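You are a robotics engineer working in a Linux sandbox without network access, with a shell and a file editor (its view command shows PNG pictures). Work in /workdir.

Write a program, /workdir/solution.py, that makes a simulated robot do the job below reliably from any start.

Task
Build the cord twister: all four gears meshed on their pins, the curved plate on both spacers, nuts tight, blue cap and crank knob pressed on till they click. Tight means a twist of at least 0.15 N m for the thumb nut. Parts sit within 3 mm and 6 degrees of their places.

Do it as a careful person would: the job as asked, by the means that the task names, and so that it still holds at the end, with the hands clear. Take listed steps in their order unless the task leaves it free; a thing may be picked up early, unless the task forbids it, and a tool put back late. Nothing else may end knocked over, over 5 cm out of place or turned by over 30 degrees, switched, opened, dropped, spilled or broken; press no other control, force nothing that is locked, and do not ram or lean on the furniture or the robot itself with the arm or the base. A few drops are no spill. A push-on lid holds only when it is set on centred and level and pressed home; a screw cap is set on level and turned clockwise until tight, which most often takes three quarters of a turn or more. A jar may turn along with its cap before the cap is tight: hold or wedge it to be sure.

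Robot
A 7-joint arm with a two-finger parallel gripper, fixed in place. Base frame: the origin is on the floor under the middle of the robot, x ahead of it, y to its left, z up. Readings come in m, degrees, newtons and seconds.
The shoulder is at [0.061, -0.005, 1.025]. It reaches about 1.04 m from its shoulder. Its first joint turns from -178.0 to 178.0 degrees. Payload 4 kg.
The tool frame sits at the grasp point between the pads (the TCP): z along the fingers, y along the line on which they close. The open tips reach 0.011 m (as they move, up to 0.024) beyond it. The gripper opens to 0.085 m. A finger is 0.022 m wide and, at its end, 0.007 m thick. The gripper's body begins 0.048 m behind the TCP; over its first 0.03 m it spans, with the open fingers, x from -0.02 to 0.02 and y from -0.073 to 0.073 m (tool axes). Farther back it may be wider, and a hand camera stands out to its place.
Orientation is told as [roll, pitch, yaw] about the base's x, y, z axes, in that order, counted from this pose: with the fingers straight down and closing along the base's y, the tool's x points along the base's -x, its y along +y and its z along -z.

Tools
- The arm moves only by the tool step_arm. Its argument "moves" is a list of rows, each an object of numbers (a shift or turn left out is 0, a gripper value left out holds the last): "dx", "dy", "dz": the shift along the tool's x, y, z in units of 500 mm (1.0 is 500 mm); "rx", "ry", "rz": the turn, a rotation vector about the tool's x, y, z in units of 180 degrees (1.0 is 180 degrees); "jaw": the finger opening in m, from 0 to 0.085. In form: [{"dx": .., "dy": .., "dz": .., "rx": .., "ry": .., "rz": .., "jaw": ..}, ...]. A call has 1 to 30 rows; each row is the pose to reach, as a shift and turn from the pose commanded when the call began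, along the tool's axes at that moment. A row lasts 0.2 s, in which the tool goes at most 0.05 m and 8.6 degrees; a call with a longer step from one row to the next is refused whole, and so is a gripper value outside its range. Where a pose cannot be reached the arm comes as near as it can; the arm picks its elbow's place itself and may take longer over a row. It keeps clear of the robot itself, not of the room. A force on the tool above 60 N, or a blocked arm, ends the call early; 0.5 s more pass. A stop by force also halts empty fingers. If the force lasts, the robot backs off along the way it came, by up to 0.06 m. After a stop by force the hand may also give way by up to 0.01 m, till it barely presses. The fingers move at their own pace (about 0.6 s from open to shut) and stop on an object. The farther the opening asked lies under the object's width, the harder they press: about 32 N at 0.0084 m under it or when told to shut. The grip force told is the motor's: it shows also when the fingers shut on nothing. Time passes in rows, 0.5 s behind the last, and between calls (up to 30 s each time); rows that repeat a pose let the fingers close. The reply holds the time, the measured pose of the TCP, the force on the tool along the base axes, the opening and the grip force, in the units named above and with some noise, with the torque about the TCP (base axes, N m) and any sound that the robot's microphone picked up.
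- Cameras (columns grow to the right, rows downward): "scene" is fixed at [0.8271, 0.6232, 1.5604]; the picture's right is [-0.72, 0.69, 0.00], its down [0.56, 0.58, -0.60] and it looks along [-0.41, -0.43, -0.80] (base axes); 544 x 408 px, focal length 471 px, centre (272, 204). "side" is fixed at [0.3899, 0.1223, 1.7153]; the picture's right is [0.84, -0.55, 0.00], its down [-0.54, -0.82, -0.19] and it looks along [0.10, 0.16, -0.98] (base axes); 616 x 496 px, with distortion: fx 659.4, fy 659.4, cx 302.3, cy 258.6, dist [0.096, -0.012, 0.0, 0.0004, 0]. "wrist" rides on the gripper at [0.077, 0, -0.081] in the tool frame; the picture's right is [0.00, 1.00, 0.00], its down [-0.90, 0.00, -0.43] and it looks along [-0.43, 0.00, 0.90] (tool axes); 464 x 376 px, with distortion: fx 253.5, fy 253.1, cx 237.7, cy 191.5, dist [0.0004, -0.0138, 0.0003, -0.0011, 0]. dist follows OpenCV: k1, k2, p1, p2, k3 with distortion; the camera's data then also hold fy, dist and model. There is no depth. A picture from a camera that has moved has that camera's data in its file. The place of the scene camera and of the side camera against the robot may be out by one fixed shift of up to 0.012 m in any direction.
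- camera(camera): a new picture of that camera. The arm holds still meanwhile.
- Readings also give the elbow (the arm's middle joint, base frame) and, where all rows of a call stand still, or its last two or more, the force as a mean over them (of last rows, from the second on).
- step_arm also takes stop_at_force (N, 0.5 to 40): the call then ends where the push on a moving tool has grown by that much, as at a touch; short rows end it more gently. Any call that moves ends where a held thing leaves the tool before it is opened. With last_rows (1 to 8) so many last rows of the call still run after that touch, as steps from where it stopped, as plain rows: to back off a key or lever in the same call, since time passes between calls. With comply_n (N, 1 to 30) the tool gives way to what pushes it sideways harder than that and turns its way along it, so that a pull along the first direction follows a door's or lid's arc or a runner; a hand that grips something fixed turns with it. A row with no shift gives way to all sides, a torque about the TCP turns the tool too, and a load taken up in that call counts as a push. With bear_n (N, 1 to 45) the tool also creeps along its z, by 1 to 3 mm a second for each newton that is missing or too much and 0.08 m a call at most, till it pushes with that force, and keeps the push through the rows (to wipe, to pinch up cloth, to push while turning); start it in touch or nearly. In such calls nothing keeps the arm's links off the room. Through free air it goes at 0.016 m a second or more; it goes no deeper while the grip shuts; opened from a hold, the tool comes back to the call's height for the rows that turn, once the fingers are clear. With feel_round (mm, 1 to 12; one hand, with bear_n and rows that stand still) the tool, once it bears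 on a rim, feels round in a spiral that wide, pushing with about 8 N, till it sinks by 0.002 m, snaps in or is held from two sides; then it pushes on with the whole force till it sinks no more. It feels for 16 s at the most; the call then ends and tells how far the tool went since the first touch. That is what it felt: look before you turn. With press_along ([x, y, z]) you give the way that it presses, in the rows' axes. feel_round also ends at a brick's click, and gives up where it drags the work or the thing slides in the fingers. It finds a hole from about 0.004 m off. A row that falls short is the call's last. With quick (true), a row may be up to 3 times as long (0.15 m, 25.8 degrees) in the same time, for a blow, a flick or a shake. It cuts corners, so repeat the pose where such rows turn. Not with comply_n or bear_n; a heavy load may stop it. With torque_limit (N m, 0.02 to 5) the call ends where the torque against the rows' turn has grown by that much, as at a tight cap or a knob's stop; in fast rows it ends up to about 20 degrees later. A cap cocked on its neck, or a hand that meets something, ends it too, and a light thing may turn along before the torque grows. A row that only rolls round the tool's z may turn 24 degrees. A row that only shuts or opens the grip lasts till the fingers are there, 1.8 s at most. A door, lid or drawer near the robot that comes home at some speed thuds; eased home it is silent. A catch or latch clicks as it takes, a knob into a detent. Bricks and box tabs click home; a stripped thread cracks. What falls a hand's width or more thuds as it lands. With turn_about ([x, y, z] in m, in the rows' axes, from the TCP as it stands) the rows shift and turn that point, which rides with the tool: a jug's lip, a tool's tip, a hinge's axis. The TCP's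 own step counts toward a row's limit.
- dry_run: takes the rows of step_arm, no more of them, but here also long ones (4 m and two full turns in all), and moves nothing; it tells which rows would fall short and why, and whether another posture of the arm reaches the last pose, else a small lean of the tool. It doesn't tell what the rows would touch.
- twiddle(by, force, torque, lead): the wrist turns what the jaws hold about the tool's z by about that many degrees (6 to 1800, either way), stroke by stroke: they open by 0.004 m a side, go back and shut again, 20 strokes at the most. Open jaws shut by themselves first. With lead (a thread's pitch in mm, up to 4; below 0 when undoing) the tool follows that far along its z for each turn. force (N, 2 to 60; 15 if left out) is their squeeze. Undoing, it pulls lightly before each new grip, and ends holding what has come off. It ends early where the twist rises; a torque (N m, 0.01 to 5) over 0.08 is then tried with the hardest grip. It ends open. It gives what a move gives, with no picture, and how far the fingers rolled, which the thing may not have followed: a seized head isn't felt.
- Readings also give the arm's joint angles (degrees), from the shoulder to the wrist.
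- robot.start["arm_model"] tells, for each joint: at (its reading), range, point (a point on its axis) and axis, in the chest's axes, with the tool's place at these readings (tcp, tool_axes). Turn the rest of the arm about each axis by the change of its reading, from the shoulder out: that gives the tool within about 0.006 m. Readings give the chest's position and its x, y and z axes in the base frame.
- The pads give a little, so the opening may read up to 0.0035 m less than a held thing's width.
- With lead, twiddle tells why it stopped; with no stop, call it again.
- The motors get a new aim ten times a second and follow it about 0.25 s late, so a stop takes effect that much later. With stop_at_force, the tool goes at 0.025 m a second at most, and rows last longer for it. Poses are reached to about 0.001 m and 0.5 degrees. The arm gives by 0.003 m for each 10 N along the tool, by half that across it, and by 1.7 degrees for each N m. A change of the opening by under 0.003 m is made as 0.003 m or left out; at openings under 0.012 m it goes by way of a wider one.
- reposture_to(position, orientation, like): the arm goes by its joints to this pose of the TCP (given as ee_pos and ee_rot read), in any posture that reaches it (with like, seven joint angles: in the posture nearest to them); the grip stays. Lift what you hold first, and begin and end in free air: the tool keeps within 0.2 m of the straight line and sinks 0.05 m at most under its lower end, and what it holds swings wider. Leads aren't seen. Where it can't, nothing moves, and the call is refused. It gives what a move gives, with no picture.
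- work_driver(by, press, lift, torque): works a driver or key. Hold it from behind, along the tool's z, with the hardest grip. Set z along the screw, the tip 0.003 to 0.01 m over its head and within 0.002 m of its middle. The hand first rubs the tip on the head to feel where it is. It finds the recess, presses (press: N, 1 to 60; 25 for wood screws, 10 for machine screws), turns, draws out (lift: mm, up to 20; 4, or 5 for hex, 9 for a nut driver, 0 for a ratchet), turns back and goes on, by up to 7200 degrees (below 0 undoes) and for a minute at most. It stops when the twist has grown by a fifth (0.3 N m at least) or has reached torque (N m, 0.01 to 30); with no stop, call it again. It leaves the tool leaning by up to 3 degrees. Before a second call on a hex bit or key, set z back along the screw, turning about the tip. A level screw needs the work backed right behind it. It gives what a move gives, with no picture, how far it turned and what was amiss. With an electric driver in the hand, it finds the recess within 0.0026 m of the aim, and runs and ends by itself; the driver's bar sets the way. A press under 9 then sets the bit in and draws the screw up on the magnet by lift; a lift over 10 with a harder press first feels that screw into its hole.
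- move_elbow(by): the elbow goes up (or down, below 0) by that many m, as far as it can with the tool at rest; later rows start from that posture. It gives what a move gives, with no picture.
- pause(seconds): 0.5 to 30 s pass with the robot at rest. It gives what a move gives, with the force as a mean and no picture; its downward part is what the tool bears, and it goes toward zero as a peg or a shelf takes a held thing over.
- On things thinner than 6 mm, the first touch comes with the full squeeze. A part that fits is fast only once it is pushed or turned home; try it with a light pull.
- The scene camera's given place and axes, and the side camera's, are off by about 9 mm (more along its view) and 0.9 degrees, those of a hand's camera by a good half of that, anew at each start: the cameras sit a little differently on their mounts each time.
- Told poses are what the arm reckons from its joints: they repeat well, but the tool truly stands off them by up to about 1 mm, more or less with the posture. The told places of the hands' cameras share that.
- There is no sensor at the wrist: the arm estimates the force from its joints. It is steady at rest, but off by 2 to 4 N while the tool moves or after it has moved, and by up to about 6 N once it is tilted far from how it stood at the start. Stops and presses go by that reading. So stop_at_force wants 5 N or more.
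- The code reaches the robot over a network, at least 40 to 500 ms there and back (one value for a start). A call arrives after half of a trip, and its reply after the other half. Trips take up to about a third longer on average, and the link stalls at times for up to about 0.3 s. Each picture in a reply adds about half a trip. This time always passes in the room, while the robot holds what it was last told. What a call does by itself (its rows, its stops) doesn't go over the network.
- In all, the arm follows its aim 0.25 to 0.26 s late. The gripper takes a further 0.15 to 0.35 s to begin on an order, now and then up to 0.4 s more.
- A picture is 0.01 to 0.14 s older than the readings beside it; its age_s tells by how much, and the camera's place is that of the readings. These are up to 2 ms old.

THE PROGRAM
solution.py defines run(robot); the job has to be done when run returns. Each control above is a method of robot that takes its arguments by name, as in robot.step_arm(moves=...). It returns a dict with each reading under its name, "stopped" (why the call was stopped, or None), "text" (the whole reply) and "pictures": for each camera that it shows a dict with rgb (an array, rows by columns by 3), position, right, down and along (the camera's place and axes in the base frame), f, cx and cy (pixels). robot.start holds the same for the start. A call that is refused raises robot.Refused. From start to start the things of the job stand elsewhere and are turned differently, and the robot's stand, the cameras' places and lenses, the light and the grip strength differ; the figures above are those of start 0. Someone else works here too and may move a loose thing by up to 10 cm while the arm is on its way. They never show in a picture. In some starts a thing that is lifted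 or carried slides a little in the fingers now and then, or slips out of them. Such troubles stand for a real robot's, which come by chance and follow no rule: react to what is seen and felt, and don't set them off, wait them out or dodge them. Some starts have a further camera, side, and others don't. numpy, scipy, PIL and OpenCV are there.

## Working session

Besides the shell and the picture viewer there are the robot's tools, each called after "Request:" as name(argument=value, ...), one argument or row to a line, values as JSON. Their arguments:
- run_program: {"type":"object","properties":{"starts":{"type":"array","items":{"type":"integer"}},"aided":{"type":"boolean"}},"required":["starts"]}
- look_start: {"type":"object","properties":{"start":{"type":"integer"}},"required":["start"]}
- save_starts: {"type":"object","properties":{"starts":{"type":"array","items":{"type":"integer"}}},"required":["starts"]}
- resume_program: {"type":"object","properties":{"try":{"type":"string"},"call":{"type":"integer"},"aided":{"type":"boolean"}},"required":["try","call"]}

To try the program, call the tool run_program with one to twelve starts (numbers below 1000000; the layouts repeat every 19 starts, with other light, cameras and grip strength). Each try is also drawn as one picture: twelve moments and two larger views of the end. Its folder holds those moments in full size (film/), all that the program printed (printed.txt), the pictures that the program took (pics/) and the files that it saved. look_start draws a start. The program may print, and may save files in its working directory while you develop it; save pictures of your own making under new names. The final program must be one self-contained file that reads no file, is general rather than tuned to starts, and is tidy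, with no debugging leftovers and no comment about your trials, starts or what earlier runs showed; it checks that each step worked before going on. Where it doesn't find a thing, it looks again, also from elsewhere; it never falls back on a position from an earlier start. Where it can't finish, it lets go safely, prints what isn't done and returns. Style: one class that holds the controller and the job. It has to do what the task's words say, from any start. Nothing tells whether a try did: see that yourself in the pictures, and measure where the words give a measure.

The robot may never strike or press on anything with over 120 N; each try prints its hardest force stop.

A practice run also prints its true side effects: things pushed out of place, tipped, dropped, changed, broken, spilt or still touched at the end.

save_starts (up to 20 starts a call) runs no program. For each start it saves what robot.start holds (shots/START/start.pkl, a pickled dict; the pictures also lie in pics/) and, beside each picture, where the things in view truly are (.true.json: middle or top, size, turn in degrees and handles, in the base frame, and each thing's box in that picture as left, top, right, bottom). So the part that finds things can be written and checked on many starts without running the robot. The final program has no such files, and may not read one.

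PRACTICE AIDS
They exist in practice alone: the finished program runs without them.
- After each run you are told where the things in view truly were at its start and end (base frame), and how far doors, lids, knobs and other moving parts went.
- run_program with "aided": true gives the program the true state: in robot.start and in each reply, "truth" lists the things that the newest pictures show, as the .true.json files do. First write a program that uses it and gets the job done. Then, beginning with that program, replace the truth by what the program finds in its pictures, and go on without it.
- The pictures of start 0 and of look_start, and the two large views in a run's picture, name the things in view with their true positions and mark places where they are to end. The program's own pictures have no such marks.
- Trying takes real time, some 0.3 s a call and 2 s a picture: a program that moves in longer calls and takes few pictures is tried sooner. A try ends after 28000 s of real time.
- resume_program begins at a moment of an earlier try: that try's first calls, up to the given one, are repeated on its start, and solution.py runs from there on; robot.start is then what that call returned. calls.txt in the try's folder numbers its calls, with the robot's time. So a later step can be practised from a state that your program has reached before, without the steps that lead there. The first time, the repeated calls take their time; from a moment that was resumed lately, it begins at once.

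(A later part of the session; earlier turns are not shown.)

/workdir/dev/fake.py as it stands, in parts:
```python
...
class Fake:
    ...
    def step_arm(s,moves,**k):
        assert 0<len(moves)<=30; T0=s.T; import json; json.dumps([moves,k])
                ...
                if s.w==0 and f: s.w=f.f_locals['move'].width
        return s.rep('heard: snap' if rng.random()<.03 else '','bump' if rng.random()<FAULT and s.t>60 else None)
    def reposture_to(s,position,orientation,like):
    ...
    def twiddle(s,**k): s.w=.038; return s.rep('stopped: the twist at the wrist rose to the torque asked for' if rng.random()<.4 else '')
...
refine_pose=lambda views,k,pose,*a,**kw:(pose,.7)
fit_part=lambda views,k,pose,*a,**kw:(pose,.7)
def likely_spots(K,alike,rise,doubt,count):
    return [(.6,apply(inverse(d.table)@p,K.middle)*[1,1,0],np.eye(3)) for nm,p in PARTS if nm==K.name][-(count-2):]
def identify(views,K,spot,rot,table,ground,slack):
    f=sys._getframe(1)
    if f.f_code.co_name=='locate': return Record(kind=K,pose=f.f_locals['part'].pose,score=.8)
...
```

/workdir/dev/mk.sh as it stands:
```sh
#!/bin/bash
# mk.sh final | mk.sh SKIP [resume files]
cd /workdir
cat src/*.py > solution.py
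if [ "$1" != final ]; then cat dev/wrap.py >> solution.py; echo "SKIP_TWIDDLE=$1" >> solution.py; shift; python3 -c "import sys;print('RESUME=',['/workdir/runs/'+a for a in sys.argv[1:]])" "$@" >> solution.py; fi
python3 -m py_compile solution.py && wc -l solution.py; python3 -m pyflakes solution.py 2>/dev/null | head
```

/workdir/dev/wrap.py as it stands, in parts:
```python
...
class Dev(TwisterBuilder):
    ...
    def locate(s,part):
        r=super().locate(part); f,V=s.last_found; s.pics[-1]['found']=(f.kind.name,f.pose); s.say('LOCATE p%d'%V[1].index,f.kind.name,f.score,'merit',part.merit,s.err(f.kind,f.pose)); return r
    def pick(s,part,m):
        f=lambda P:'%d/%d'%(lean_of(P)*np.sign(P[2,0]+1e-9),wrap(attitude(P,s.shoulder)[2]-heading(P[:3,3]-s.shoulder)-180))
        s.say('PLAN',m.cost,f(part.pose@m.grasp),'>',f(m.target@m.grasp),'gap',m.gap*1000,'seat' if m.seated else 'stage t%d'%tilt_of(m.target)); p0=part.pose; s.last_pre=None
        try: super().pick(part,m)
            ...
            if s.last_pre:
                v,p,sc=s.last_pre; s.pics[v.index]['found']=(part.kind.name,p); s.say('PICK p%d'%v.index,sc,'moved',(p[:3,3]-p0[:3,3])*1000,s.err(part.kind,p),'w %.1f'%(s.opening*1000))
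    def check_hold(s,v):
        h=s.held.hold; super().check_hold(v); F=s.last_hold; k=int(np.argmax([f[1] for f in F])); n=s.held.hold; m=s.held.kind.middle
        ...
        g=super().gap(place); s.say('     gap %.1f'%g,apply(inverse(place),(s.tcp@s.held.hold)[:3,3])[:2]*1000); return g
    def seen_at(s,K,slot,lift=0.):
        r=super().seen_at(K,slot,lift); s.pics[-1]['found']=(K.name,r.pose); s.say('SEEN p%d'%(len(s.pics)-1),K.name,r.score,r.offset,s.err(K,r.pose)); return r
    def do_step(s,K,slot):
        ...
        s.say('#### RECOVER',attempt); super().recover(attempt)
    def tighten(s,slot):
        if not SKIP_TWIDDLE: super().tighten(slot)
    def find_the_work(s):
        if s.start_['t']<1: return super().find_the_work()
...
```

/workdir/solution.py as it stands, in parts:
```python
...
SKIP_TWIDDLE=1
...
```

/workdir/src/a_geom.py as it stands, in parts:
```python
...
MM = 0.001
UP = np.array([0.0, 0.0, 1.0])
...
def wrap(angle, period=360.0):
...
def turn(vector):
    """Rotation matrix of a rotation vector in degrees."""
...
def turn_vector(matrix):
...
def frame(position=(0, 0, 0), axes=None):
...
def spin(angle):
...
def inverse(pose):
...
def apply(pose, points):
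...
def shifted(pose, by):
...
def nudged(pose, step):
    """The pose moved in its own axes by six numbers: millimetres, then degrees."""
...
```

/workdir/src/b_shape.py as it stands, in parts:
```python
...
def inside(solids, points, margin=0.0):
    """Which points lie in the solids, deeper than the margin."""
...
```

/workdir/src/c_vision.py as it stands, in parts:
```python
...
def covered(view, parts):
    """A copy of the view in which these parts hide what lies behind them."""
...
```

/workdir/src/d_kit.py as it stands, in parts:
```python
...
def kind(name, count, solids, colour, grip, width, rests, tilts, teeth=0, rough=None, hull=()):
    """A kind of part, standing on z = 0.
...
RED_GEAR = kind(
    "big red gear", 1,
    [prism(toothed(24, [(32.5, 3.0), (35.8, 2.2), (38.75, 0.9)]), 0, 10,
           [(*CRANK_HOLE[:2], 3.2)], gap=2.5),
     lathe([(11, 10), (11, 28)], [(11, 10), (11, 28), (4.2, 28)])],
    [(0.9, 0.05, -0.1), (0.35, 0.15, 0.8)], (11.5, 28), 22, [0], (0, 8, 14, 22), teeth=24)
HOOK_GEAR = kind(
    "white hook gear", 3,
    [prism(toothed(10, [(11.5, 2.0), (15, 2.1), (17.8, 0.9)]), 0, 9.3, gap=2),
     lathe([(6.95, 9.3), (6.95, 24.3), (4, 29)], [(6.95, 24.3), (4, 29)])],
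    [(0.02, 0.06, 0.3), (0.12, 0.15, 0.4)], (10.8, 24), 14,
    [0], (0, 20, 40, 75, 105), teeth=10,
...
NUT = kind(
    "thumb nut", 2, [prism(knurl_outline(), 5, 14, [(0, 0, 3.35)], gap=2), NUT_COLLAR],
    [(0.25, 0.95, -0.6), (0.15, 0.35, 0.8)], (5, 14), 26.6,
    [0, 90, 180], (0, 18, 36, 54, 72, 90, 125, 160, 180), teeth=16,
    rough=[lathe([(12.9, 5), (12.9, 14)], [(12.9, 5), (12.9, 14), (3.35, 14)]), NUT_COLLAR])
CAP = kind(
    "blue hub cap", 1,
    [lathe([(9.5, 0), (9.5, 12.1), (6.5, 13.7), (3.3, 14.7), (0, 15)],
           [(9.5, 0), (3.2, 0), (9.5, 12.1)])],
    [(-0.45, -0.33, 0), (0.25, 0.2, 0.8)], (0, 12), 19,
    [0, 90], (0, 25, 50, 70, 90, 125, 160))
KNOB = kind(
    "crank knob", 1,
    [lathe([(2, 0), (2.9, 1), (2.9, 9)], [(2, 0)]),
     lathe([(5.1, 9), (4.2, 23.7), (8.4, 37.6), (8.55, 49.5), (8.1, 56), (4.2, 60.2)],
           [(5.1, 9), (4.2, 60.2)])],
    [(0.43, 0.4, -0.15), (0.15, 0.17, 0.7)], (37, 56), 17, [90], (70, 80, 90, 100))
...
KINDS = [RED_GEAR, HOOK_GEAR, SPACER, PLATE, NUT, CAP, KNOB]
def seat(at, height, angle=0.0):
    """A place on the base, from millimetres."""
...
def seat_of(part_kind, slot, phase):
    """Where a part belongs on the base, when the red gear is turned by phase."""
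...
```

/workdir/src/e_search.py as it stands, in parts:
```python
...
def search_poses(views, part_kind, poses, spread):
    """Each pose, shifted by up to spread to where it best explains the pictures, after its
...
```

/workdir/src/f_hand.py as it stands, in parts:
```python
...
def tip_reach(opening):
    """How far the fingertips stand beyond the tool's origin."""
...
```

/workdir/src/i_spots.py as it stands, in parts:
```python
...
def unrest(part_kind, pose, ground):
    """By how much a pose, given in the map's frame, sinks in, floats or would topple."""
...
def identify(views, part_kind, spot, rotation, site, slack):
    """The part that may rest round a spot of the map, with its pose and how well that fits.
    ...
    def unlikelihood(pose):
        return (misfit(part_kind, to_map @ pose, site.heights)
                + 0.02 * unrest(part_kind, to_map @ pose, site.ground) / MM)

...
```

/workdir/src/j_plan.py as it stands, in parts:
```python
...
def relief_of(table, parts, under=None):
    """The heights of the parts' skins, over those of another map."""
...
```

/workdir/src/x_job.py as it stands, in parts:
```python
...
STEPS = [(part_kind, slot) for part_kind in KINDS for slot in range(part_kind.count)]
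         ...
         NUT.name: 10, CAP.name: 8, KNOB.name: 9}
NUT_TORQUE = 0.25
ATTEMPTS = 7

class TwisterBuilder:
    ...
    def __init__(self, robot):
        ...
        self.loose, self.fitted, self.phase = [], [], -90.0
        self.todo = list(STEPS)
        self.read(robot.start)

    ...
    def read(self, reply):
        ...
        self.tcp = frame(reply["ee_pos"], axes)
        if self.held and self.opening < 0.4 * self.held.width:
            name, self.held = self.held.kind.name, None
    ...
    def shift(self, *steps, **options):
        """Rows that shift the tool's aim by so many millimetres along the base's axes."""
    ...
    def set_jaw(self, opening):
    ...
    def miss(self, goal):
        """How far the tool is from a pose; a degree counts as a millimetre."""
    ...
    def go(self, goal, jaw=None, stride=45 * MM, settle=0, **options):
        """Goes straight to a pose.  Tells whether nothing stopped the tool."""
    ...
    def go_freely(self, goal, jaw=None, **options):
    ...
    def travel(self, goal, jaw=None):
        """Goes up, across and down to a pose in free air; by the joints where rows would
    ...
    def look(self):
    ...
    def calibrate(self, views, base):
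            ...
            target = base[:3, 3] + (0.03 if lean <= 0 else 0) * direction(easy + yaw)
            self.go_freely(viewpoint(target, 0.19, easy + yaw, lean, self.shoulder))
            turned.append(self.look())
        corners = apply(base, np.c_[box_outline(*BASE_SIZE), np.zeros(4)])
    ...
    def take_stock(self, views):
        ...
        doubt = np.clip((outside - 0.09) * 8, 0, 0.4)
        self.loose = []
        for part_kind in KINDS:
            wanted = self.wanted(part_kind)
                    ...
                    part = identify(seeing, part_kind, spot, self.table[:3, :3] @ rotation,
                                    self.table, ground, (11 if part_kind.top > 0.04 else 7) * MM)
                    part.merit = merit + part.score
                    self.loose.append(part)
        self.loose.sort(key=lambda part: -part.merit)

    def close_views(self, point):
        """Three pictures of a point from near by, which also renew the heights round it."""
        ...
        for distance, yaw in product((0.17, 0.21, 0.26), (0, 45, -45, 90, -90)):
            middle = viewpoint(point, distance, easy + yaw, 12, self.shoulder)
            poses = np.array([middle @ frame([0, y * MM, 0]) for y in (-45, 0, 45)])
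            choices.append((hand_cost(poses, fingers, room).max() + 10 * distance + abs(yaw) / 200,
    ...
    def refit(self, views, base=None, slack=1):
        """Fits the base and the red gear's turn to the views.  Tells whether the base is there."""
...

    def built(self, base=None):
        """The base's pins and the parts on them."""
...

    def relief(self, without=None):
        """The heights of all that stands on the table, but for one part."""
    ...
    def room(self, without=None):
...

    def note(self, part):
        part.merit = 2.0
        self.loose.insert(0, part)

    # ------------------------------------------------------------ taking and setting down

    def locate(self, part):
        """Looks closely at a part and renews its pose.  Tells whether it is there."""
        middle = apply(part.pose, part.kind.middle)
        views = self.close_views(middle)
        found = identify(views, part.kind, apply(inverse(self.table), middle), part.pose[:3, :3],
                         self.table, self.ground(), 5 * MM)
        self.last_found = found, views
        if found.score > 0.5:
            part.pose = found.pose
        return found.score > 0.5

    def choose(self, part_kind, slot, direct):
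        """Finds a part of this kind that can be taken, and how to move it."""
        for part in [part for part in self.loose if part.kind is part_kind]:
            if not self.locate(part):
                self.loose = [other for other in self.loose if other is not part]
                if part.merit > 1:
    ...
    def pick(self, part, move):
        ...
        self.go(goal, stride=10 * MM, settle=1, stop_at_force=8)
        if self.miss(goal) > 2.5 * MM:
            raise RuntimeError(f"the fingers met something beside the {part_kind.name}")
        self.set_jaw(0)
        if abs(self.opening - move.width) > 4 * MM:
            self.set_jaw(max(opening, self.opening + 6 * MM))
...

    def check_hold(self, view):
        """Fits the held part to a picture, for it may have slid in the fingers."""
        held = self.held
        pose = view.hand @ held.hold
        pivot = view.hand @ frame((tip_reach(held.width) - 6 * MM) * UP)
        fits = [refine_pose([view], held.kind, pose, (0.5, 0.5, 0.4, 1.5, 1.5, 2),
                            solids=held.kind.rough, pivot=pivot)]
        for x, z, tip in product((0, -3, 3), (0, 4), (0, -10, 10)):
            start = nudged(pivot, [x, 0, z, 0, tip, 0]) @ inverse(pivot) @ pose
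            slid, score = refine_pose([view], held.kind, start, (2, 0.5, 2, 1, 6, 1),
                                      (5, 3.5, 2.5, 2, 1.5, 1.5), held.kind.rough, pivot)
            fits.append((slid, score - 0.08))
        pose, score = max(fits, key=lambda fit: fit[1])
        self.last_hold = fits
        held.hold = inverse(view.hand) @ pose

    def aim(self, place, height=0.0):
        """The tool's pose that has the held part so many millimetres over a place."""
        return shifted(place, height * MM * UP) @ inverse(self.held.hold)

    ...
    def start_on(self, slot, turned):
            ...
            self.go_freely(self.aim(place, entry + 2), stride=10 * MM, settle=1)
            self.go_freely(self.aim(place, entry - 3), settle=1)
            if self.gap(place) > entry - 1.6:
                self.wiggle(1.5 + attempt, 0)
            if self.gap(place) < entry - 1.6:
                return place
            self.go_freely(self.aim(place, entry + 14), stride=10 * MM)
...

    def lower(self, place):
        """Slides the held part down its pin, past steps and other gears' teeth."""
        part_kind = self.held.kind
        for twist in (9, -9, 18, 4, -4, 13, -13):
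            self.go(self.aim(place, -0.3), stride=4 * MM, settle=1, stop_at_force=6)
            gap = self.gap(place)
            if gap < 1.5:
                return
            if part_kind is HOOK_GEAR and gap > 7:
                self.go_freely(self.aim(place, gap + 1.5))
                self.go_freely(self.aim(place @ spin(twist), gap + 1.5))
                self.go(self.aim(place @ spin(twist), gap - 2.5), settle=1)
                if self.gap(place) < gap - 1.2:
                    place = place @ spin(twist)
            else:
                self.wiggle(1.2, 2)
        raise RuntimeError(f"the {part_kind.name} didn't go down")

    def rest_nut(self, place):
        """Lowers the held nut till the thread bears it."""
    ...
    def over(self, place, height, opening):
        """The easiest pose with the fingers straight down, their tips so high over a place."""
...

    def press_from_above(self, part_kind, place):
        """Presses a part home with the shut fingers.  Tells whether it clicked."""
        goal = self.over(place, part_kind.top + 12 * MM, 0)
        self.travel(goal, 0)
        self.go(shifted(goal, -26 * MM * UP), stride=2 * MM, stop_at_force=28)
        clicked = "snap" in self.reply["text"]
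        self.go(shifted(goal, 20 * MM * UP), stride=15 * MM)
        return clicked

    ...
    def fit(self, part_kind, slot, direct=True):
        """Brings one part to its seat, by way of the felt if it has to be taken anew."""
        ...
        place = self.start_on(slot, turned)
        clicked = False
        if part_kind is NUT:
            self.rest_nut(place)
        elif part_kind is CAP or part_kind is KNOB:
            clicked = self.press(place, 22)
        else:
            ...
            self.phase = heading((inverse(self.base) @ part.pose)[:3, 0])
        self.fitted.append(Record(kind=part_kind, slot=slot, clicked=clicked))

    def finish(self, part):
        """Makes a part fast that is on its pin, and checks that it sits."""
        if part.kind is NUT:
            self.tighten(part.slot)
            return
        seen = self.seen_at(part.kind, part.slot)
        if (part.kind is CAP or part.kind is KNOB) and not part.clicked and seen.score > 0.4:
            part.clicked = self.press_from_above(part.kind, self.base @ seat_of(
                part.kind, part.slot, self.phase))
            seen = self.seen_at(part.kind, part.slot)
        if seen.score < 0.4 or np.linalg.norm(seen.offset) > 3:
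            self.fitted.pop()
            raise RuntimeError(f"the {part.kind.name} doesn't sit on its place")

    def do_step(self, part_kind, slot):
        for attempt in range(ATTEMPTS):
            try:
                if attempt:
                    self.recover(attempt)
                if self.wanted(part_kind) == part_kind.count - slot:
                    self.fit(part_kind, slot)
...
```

```bash
cd /workdir; export OMP_NUM_THREADS=1; cat > dev/ed.py <<'E'
class Ed:
    def __init__(s,name): s.p='/workdir/'+name; s.s=open(s.p).read()
    def rep(s,a,b):
        assert s.s.count(a)==1,(s.s.count(a),a[:80]); s.s=s.s.replace(a,b); return s
    def fn(s,name,new):
        import re
        m=re.search(r'^( *)def %s\('%name,s.s,re.M); assert m,name; ind=m[1]
        e=re.search(r'\n\n+(?= {0,%d}\S)'%len(ind),s.s[m.start():]); end=m.start()+e.start() if e else len(s.s.rstrip('\n'))
        s.s=s.s[:m.start()]+new.strip('\n')+s.s[end:]; return s
    def __enter__(s): return s
    def __exit__(s,t,*a):
        if not t: open(s.p,'w').write(s.s)
E
cat > /tmp/e.py <<'E'
exec(open('/workdir/dev/ed.py').read())
with Ed('src/i_spots.py') as e:
    e.rep("+ 0.02 * unrest(part_kind, to_map @ pose, site.ground) / MM)","+ min(0.02 * unrest(part_kind, to_map @ pose, site.ground) / MM, 0.2))")
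    e.s+='''

def overlap(a, b):
    """Whether two parts would take up the same room."""
    return any(inside(q.kind.bulk, apply(inverse(q.pose) @ p.pose, p.kind.core)).mean() > 0.08
               for p, q in ((a, b), (b, a)))
'''
with Ed('src/x_job.py') as e:
    e.rep('''        self.todo = list(STEPS)
''','''        self.todo, self.clicks = list(STEPS), 0
''')
    e.rep('''        if self.held and self.opening < 0.4''','''        self.clicks += any(line.startswith("heard") and ("snap" in line or "click" in line)
                           for line in reply["text"].splitlines())
        if self.held and self.opening < 0.4''')
    e.rep('''        self.loose = []
        for part_kind in KINDS:''','''        found, site = [], self.site()
        for part_kind in KINDS:''')
    e.rep('''                                    self.table, ground, (11 if part_kind.top > 0.04 else 7) * MM)
                    part.merit = merit + part.score
                    self.loose.append(part)
        self.loose.sort(key=lambda part: -part.merit)
''','''                                    site, 12 * MM)
                    part.merit = merit + part.score
                    found.append(part)
        self.loose = []
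        for part in sorted(found, key=lambda part: -part.merit):
            if part.merit > 0.55 and not any(overlap(part, other) for other in self.loose):
                self.loose.append(part)
''')
    e.rep("    def close_views(self, point):","    def close_views(self, point, lean=12):")
    e.rep("easy + yaw, 12, self.shoulder)\n            poses","easy + yaw, lean, self.shoulder)\n            poses")
    e.rep('''    def relief(self, without=None):''','''    def site(self):
        return Record(table=self.table, heights=self.heights,
                      ground=relief_of(self.table, self.built()[1:], self.ground()))

    def relief(self, without=None):''')
    e.fn('note','''
    def note(self, part):
        """Puts a part that is known for sure at the head of the list."""
        part.merit = 2.0
        self.loose = [part] + [other for other in self.loose
                               if other is not part and not overlap(part, other)]
''')
    e.fn('locate','''
    def locate(self, part):
        """Looks closely at a part and renews its pose.  Tells whether it is there."""
        middle = apply(part.pose, part.kind.middle)
        views = self.close_views(middle)
        spot, site = apply(inverse(self.table), middle), self.site()
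        found = identify(views, part.kind, spot, part.pose[:3, :3], site, 10 * MM)
        if found.score < 0.6:
            wider = identify(views, part.kind, spot, part.pose[:3, :3], site, 24 * MM)
            found = max(found, wider, key=lambda fit: fit.score)
        self.last_found = found, views
        if found.score > 0.5:
            part.pose = found.pose
            self.note(part)
        return found.score > 0.5
''')
    e.rep('''            if not self.locate(part):
                self.loose''','''            if not any(part is other for other in self.loose):
                continue
            if not self.locate(part):
                self.loose''')
    e.rep('''        if self.miss(goal) > 2.5 * MM:
            raise RuntimeError(f"the fingers met something beside the {part_kind.name}")
        self.set_jaw(0)
''','''        self.last_miss = inverse(goal) @ self.tcp
        if self.miss(goal) > 3 * MM:
            raise RuntimeError(f"the fingers met something beside the {part_kind.name}")
        self.set_jaw(0)
''')
    e.fn('check_hold','''
    def check_hold(self, view):
        """Fits the held part to a picture, for it may have turned or slid in the fingers."""
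        held, solids = self.held, self.held.kind.rough
        pivot = view.hand @ frame((tip_reach(held.width) - 6 * MM) * UP)
        spins = {RED_GEAR.name: (0, -3, 3, -6, 6), HOOK_GEAR.name: (0, -7, 7)}.get(held.kind.name, [0])
        pose, score = max((refine_pose([view], held.kind, view.hand @ held.hold @ spin(a),
                                       (0.5, 0.5, 0.4, 1.5, 1.5, 2), solids=solids, pivot=pivot)
                           for a in spins), key=lambda fit: fit[1])
        fits = [(pose, score)]
        down = -pivot[2, :3]
        for drop, x, tip in product((0, 3, 6), (0, -3, 3), (0, -10, 10)):
            start = nudged(pivot, [*(drop * down + [x, 0, 0]), 0, tip, 0]) @ inverse(pivot) @ pose
            slid, score = refine_pose([view], held.kind, start, (2, 0.5, 2, 1, 6, 1),
                                      (5, 3.5, 2.5, 2, 1.5, 1.5), solids, pivot)
            fits.append((slid, score - 0.08))
        self.last_hold = fits
        held.hold = inverse(view.hand) @ max(fits, key=lambda fit: fit[1])[0]
''')
    e.fn('wiggle','''
    def wiggle(self, reach, push, angle):
        """Presses the held part down lightly while it goes to and fro over its pin."""
        along = np.tile([0.5, 1, 0.5, -0.5, -1, -0.5], 5)[:27]
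        across = np.interp(np.arange(27), [0, 6, 20, 26], [0, 0.7, -0.7, 0])
        steps = reach * np.c_[along, across, np.zeros(27)] @ turn([0, 0, angle]).T - push * UP
        self.shift(*steps, -push * UP, -push * UP)
''')
    e.rep('''            self.go_freely(self.aim(place, entry - 3), settle=1)
            if self.gap(place) > entry - 1.6:
                self.wiggle(1.5 + attempt, 0)
            if self.gap(place) < entry - 1.6:
''','''            self.go_freely(self.aim(place, entry - 3.7), settle=1)
            if self.gap(place) > entry - 1.9:
                self.wiggle(2.2 + attempt, 0, 60 * attempt)
            if self.gap(place) < entry - 1.9:
''')
    e.fn('lower','''
    def lower(self, place):
        """Slides the held part down its pin, past steps and other gears' teeth."""
        part_kind, gap = self.held.kind, np.inf
        for attempt, twist in enumerate((9, -9, 18, 4, -4, 13, -13)):
            self.go(self.aim(place, -0.5), stride=4 * MM, settle=1, stop_at_force=6)
            before, gap = gap, self.gap(place)
            if gap < 1.5 or max(before, gap) < 3:
                return
            if part_kind is HOOK_GEAR and gap > 7:
                self.go_freely(self.aim(place, gap + 1.5))
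                self.go_freely(self.aim(place @ spin(twist), gap + 1.5))
                self.go(self.aim(place @ spin(twist), gap - 2.5), settle=1)
                if self.gap(place) < gap - 1.2:
                    place = place @ spin(twist)
            else:
                self.wiggle(min(1.8 + 0.3 * attempt, 2.7), 1.5, 70 * attempt)
        raise RuntimeError(f"the {part_kind.name} didn't go down")
''')
    e.fn('press','''
    def press(self, place):
        """Pushes the held part down step by step, till it clicks or the push is firm."""
        clicks, rest = self.clicks, self.reply["force"][2]
        self.go(self.aim(place, 2), stride=2 * MM, settle=1, stop_at_force=6)
        for _ in range(14):
            if self.clicks > clicks or self.reply["force"][2] - rest > 22 or self.gap(place) < -2:
                break
            self.shift((0, 0, -1.5), (0, 0, -1.5))
''')
    e.fn('press_from_above','''
    def press_from_above(self, part_kind, place):
        """Presses a part home with the shut fingers."""
        goal = self.over(place, part_kind.top + 12 * MM, 0)
        self.travel(goal, 0)
        self.go(shifted(goal, -30 * MM * UP), stride=2 * MM, stop_at_force=30)
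        self.go(shifted(goal, 20 * MM * UP), stride=15 * MM)
''')
    e.fn('seen_at','''
    def seen_at(self, part):
        """Looks at a part on its pin.  Returns its fit, with its offset from its seat."""
        views = self.close_views(apply(self.seat(part), part.kind.top / 2 * UP), 38)
        self.refit(views)
        others = [other for other in self.built()[1:] if other.kind is not part.kind]
        views = [covered(view, others) for view in views]
        (_, start), = search_poses(views, part.kind, [shifted(self.seat(part), 3 * MM * UP)],
                                   (0, 0, 5 * MM))
        pose, score = fit_part(views, part.kind, start, (1, 1, 2, 4, 4, 10))
        self.last_seen = views, pose, score
        return Record(kind=part.kind, pose=pose, score=score,
                      offset=(inverse(self.seat(part)) @ pose)[:3, 3] / MM)
''')
    e.rep('''    def built(self, base=None):''','''    def seat(self, part):
        return self.base @ seat_of(part.kind, part.slot, self.phase)

    def built(self, base=None):''')
    e.fn('tighten','''
    def tighten(self, nut, height):
        """Runs a nut down its stud from this height.  Tells whether the wrist felt it tight."""
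        place = self.seat(nut)
        goal = self.over(place, (np.clip(height, 0, 6.5) + 2.5) * MM, NUT.width)
        self.travel(shifted(goal, 30 * MM * UP), NUT.width + 10 * MM)
        self.refit([self.look()])
        goal = shifted(goal, (self.seat(nut) - place)[:3, 3])
        self.go(goal, stride=10 * MM, settle=1, stop_at_force=8)
        if self.miss(goal) > 3 * MM:
            raise RuntimeError("the fingers met something beside the thumb nut")
        for _ in range(4):
            self.read(self.robot.twiddle(by=1800, force=15, torque=NUT_TORQUE, lead=1.0))
            tight = "rose to the torque" in self.reply["text"]
            if tight or self.tcp[2, 3] < place[2, 3] + tip_reach(NUT.width) + MM:
                break
        self.go(shifted(self.tcp, 30 * MM * UP), stride=10 * MM)
        return tight
''')
    e.rep('''        clicked = False
        if part_kind is NUT:''','''        clicks = self.clicks
        if part_kind is NUT:''')
    e.rep("clicked = self.press(place, 22)","self.press(place)")
    e.rep('''        self.fitted.append(Record(kind=part_kind, slot=slot, clicked=clicked))''','''        self.fitted.append(Record(kind=part_kind, slot=slot,
                                  fast=self.clicks > clicks or part_kind not in FASTENED))''')
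    e.rep("NUT_TORQUE = 0.25\n","FASTENED = (NUT, CAP, KNOB)\nNUT_TORQUE = 0.25\n")
    e.rep("fast=self.clicks > clicks or part_kind not in FASTENED))","fast=self.clicks > clicks or part_kind.name not in FASTENED))")
    e.rep("FASTENED = (NUT, CAP, KNOB)","FASTENED = (NUT.name, CAP.name, KNOB.name)")
    e.fn('finish','''
    def finish(self, part):
        """Checks that a part is on its pin, makes it fast, and checks that it sits."""
        for _ in range(5):
            seen = self.seen_at(part)
            sure = part.fast and part.kind.name in FASTENED
            on_pin = seen.score > (0.25 if sure else 0.4) and np.hypot(*seen.offset[:2]) < 3
            if on_pin and part.fast and seen.offset[2] < (2 if part.kind is NUT else 3):
                return
            if not on_pin or part.kind.name not in FASTENED:
                self.fitted.pop()
                raise RuntimeError(f"the {part.kind.name} doesn't sit on its place")
            if part.kind is NUT:
                part.fast = self.tighten(part, seen.offset[2])
            else:
                clicks = self.clicks
                self.press_from_above(part.kind, self.seat(part))
                part.fast |= self.clicks > clicks
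        raise RuntimeError(f"the {part.kind.name} didn't get fast")
''')
with Ed('dev/wrap.py') as e:
    e.rep("""    def seen_at(s,K,slot,lift=0.):
        r=super().seen_at(K,slot,lift);""","""    def seen_at(s,part):
        K=part.kind; r=super().seen_at(part);""")
    e.rep("""    def tighten(s,slot):
        if not SKIP_TWIDDLE: super().tighten(slot)
""","""    def finish(s,part):
        if SKIP_TWIDDLE and part.kind is NUT: s.seen_at(part)
        else: super().finish(part)
""")
    e.rep("p0=part.pose; s.last_pre=None","p0=part.pose; s.last_pre=None; s.last_miss=np.eye(4)")
    e.rep("'w %.1f'%(s.opening*1000))\n    def check","'w %.1f'%(s.opening*1000),'miss',s.last_miss[:3,3]*1000,turn_vector(s.last_miss))\n    def check")
    e.rep("r=super().locate(part); f,V=s.last_found;","m=part.merit; r=super().locate(part); f,V=s.last_found;").rep("'merit',part.merit,","'merit',m,")
with Ed('dev/fake.py') as e:
    e.rep("def identify(views,K,spot,rot,table,ground,slack):\n","def identify(views,K,spot,rot,site,slack):\n    table=site.table\n")
    e.rep("fit_part=lambda","search_poses=lambda v,k,poses,sp:[(1,shifted(poses[0],-.003*UP))]\nfit_part=lambda")
    e.rep("if rng.random()<.03","if rng.random()<.15")
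E
python3 /tmp/e.py && dev/mk.sh 0 && python3 dev/fake.py 12 && dev/mk.sh 1
```

```text
2079 solution.py
The cord twister is built.
real 12.038414478302002
2079 solution.py
```

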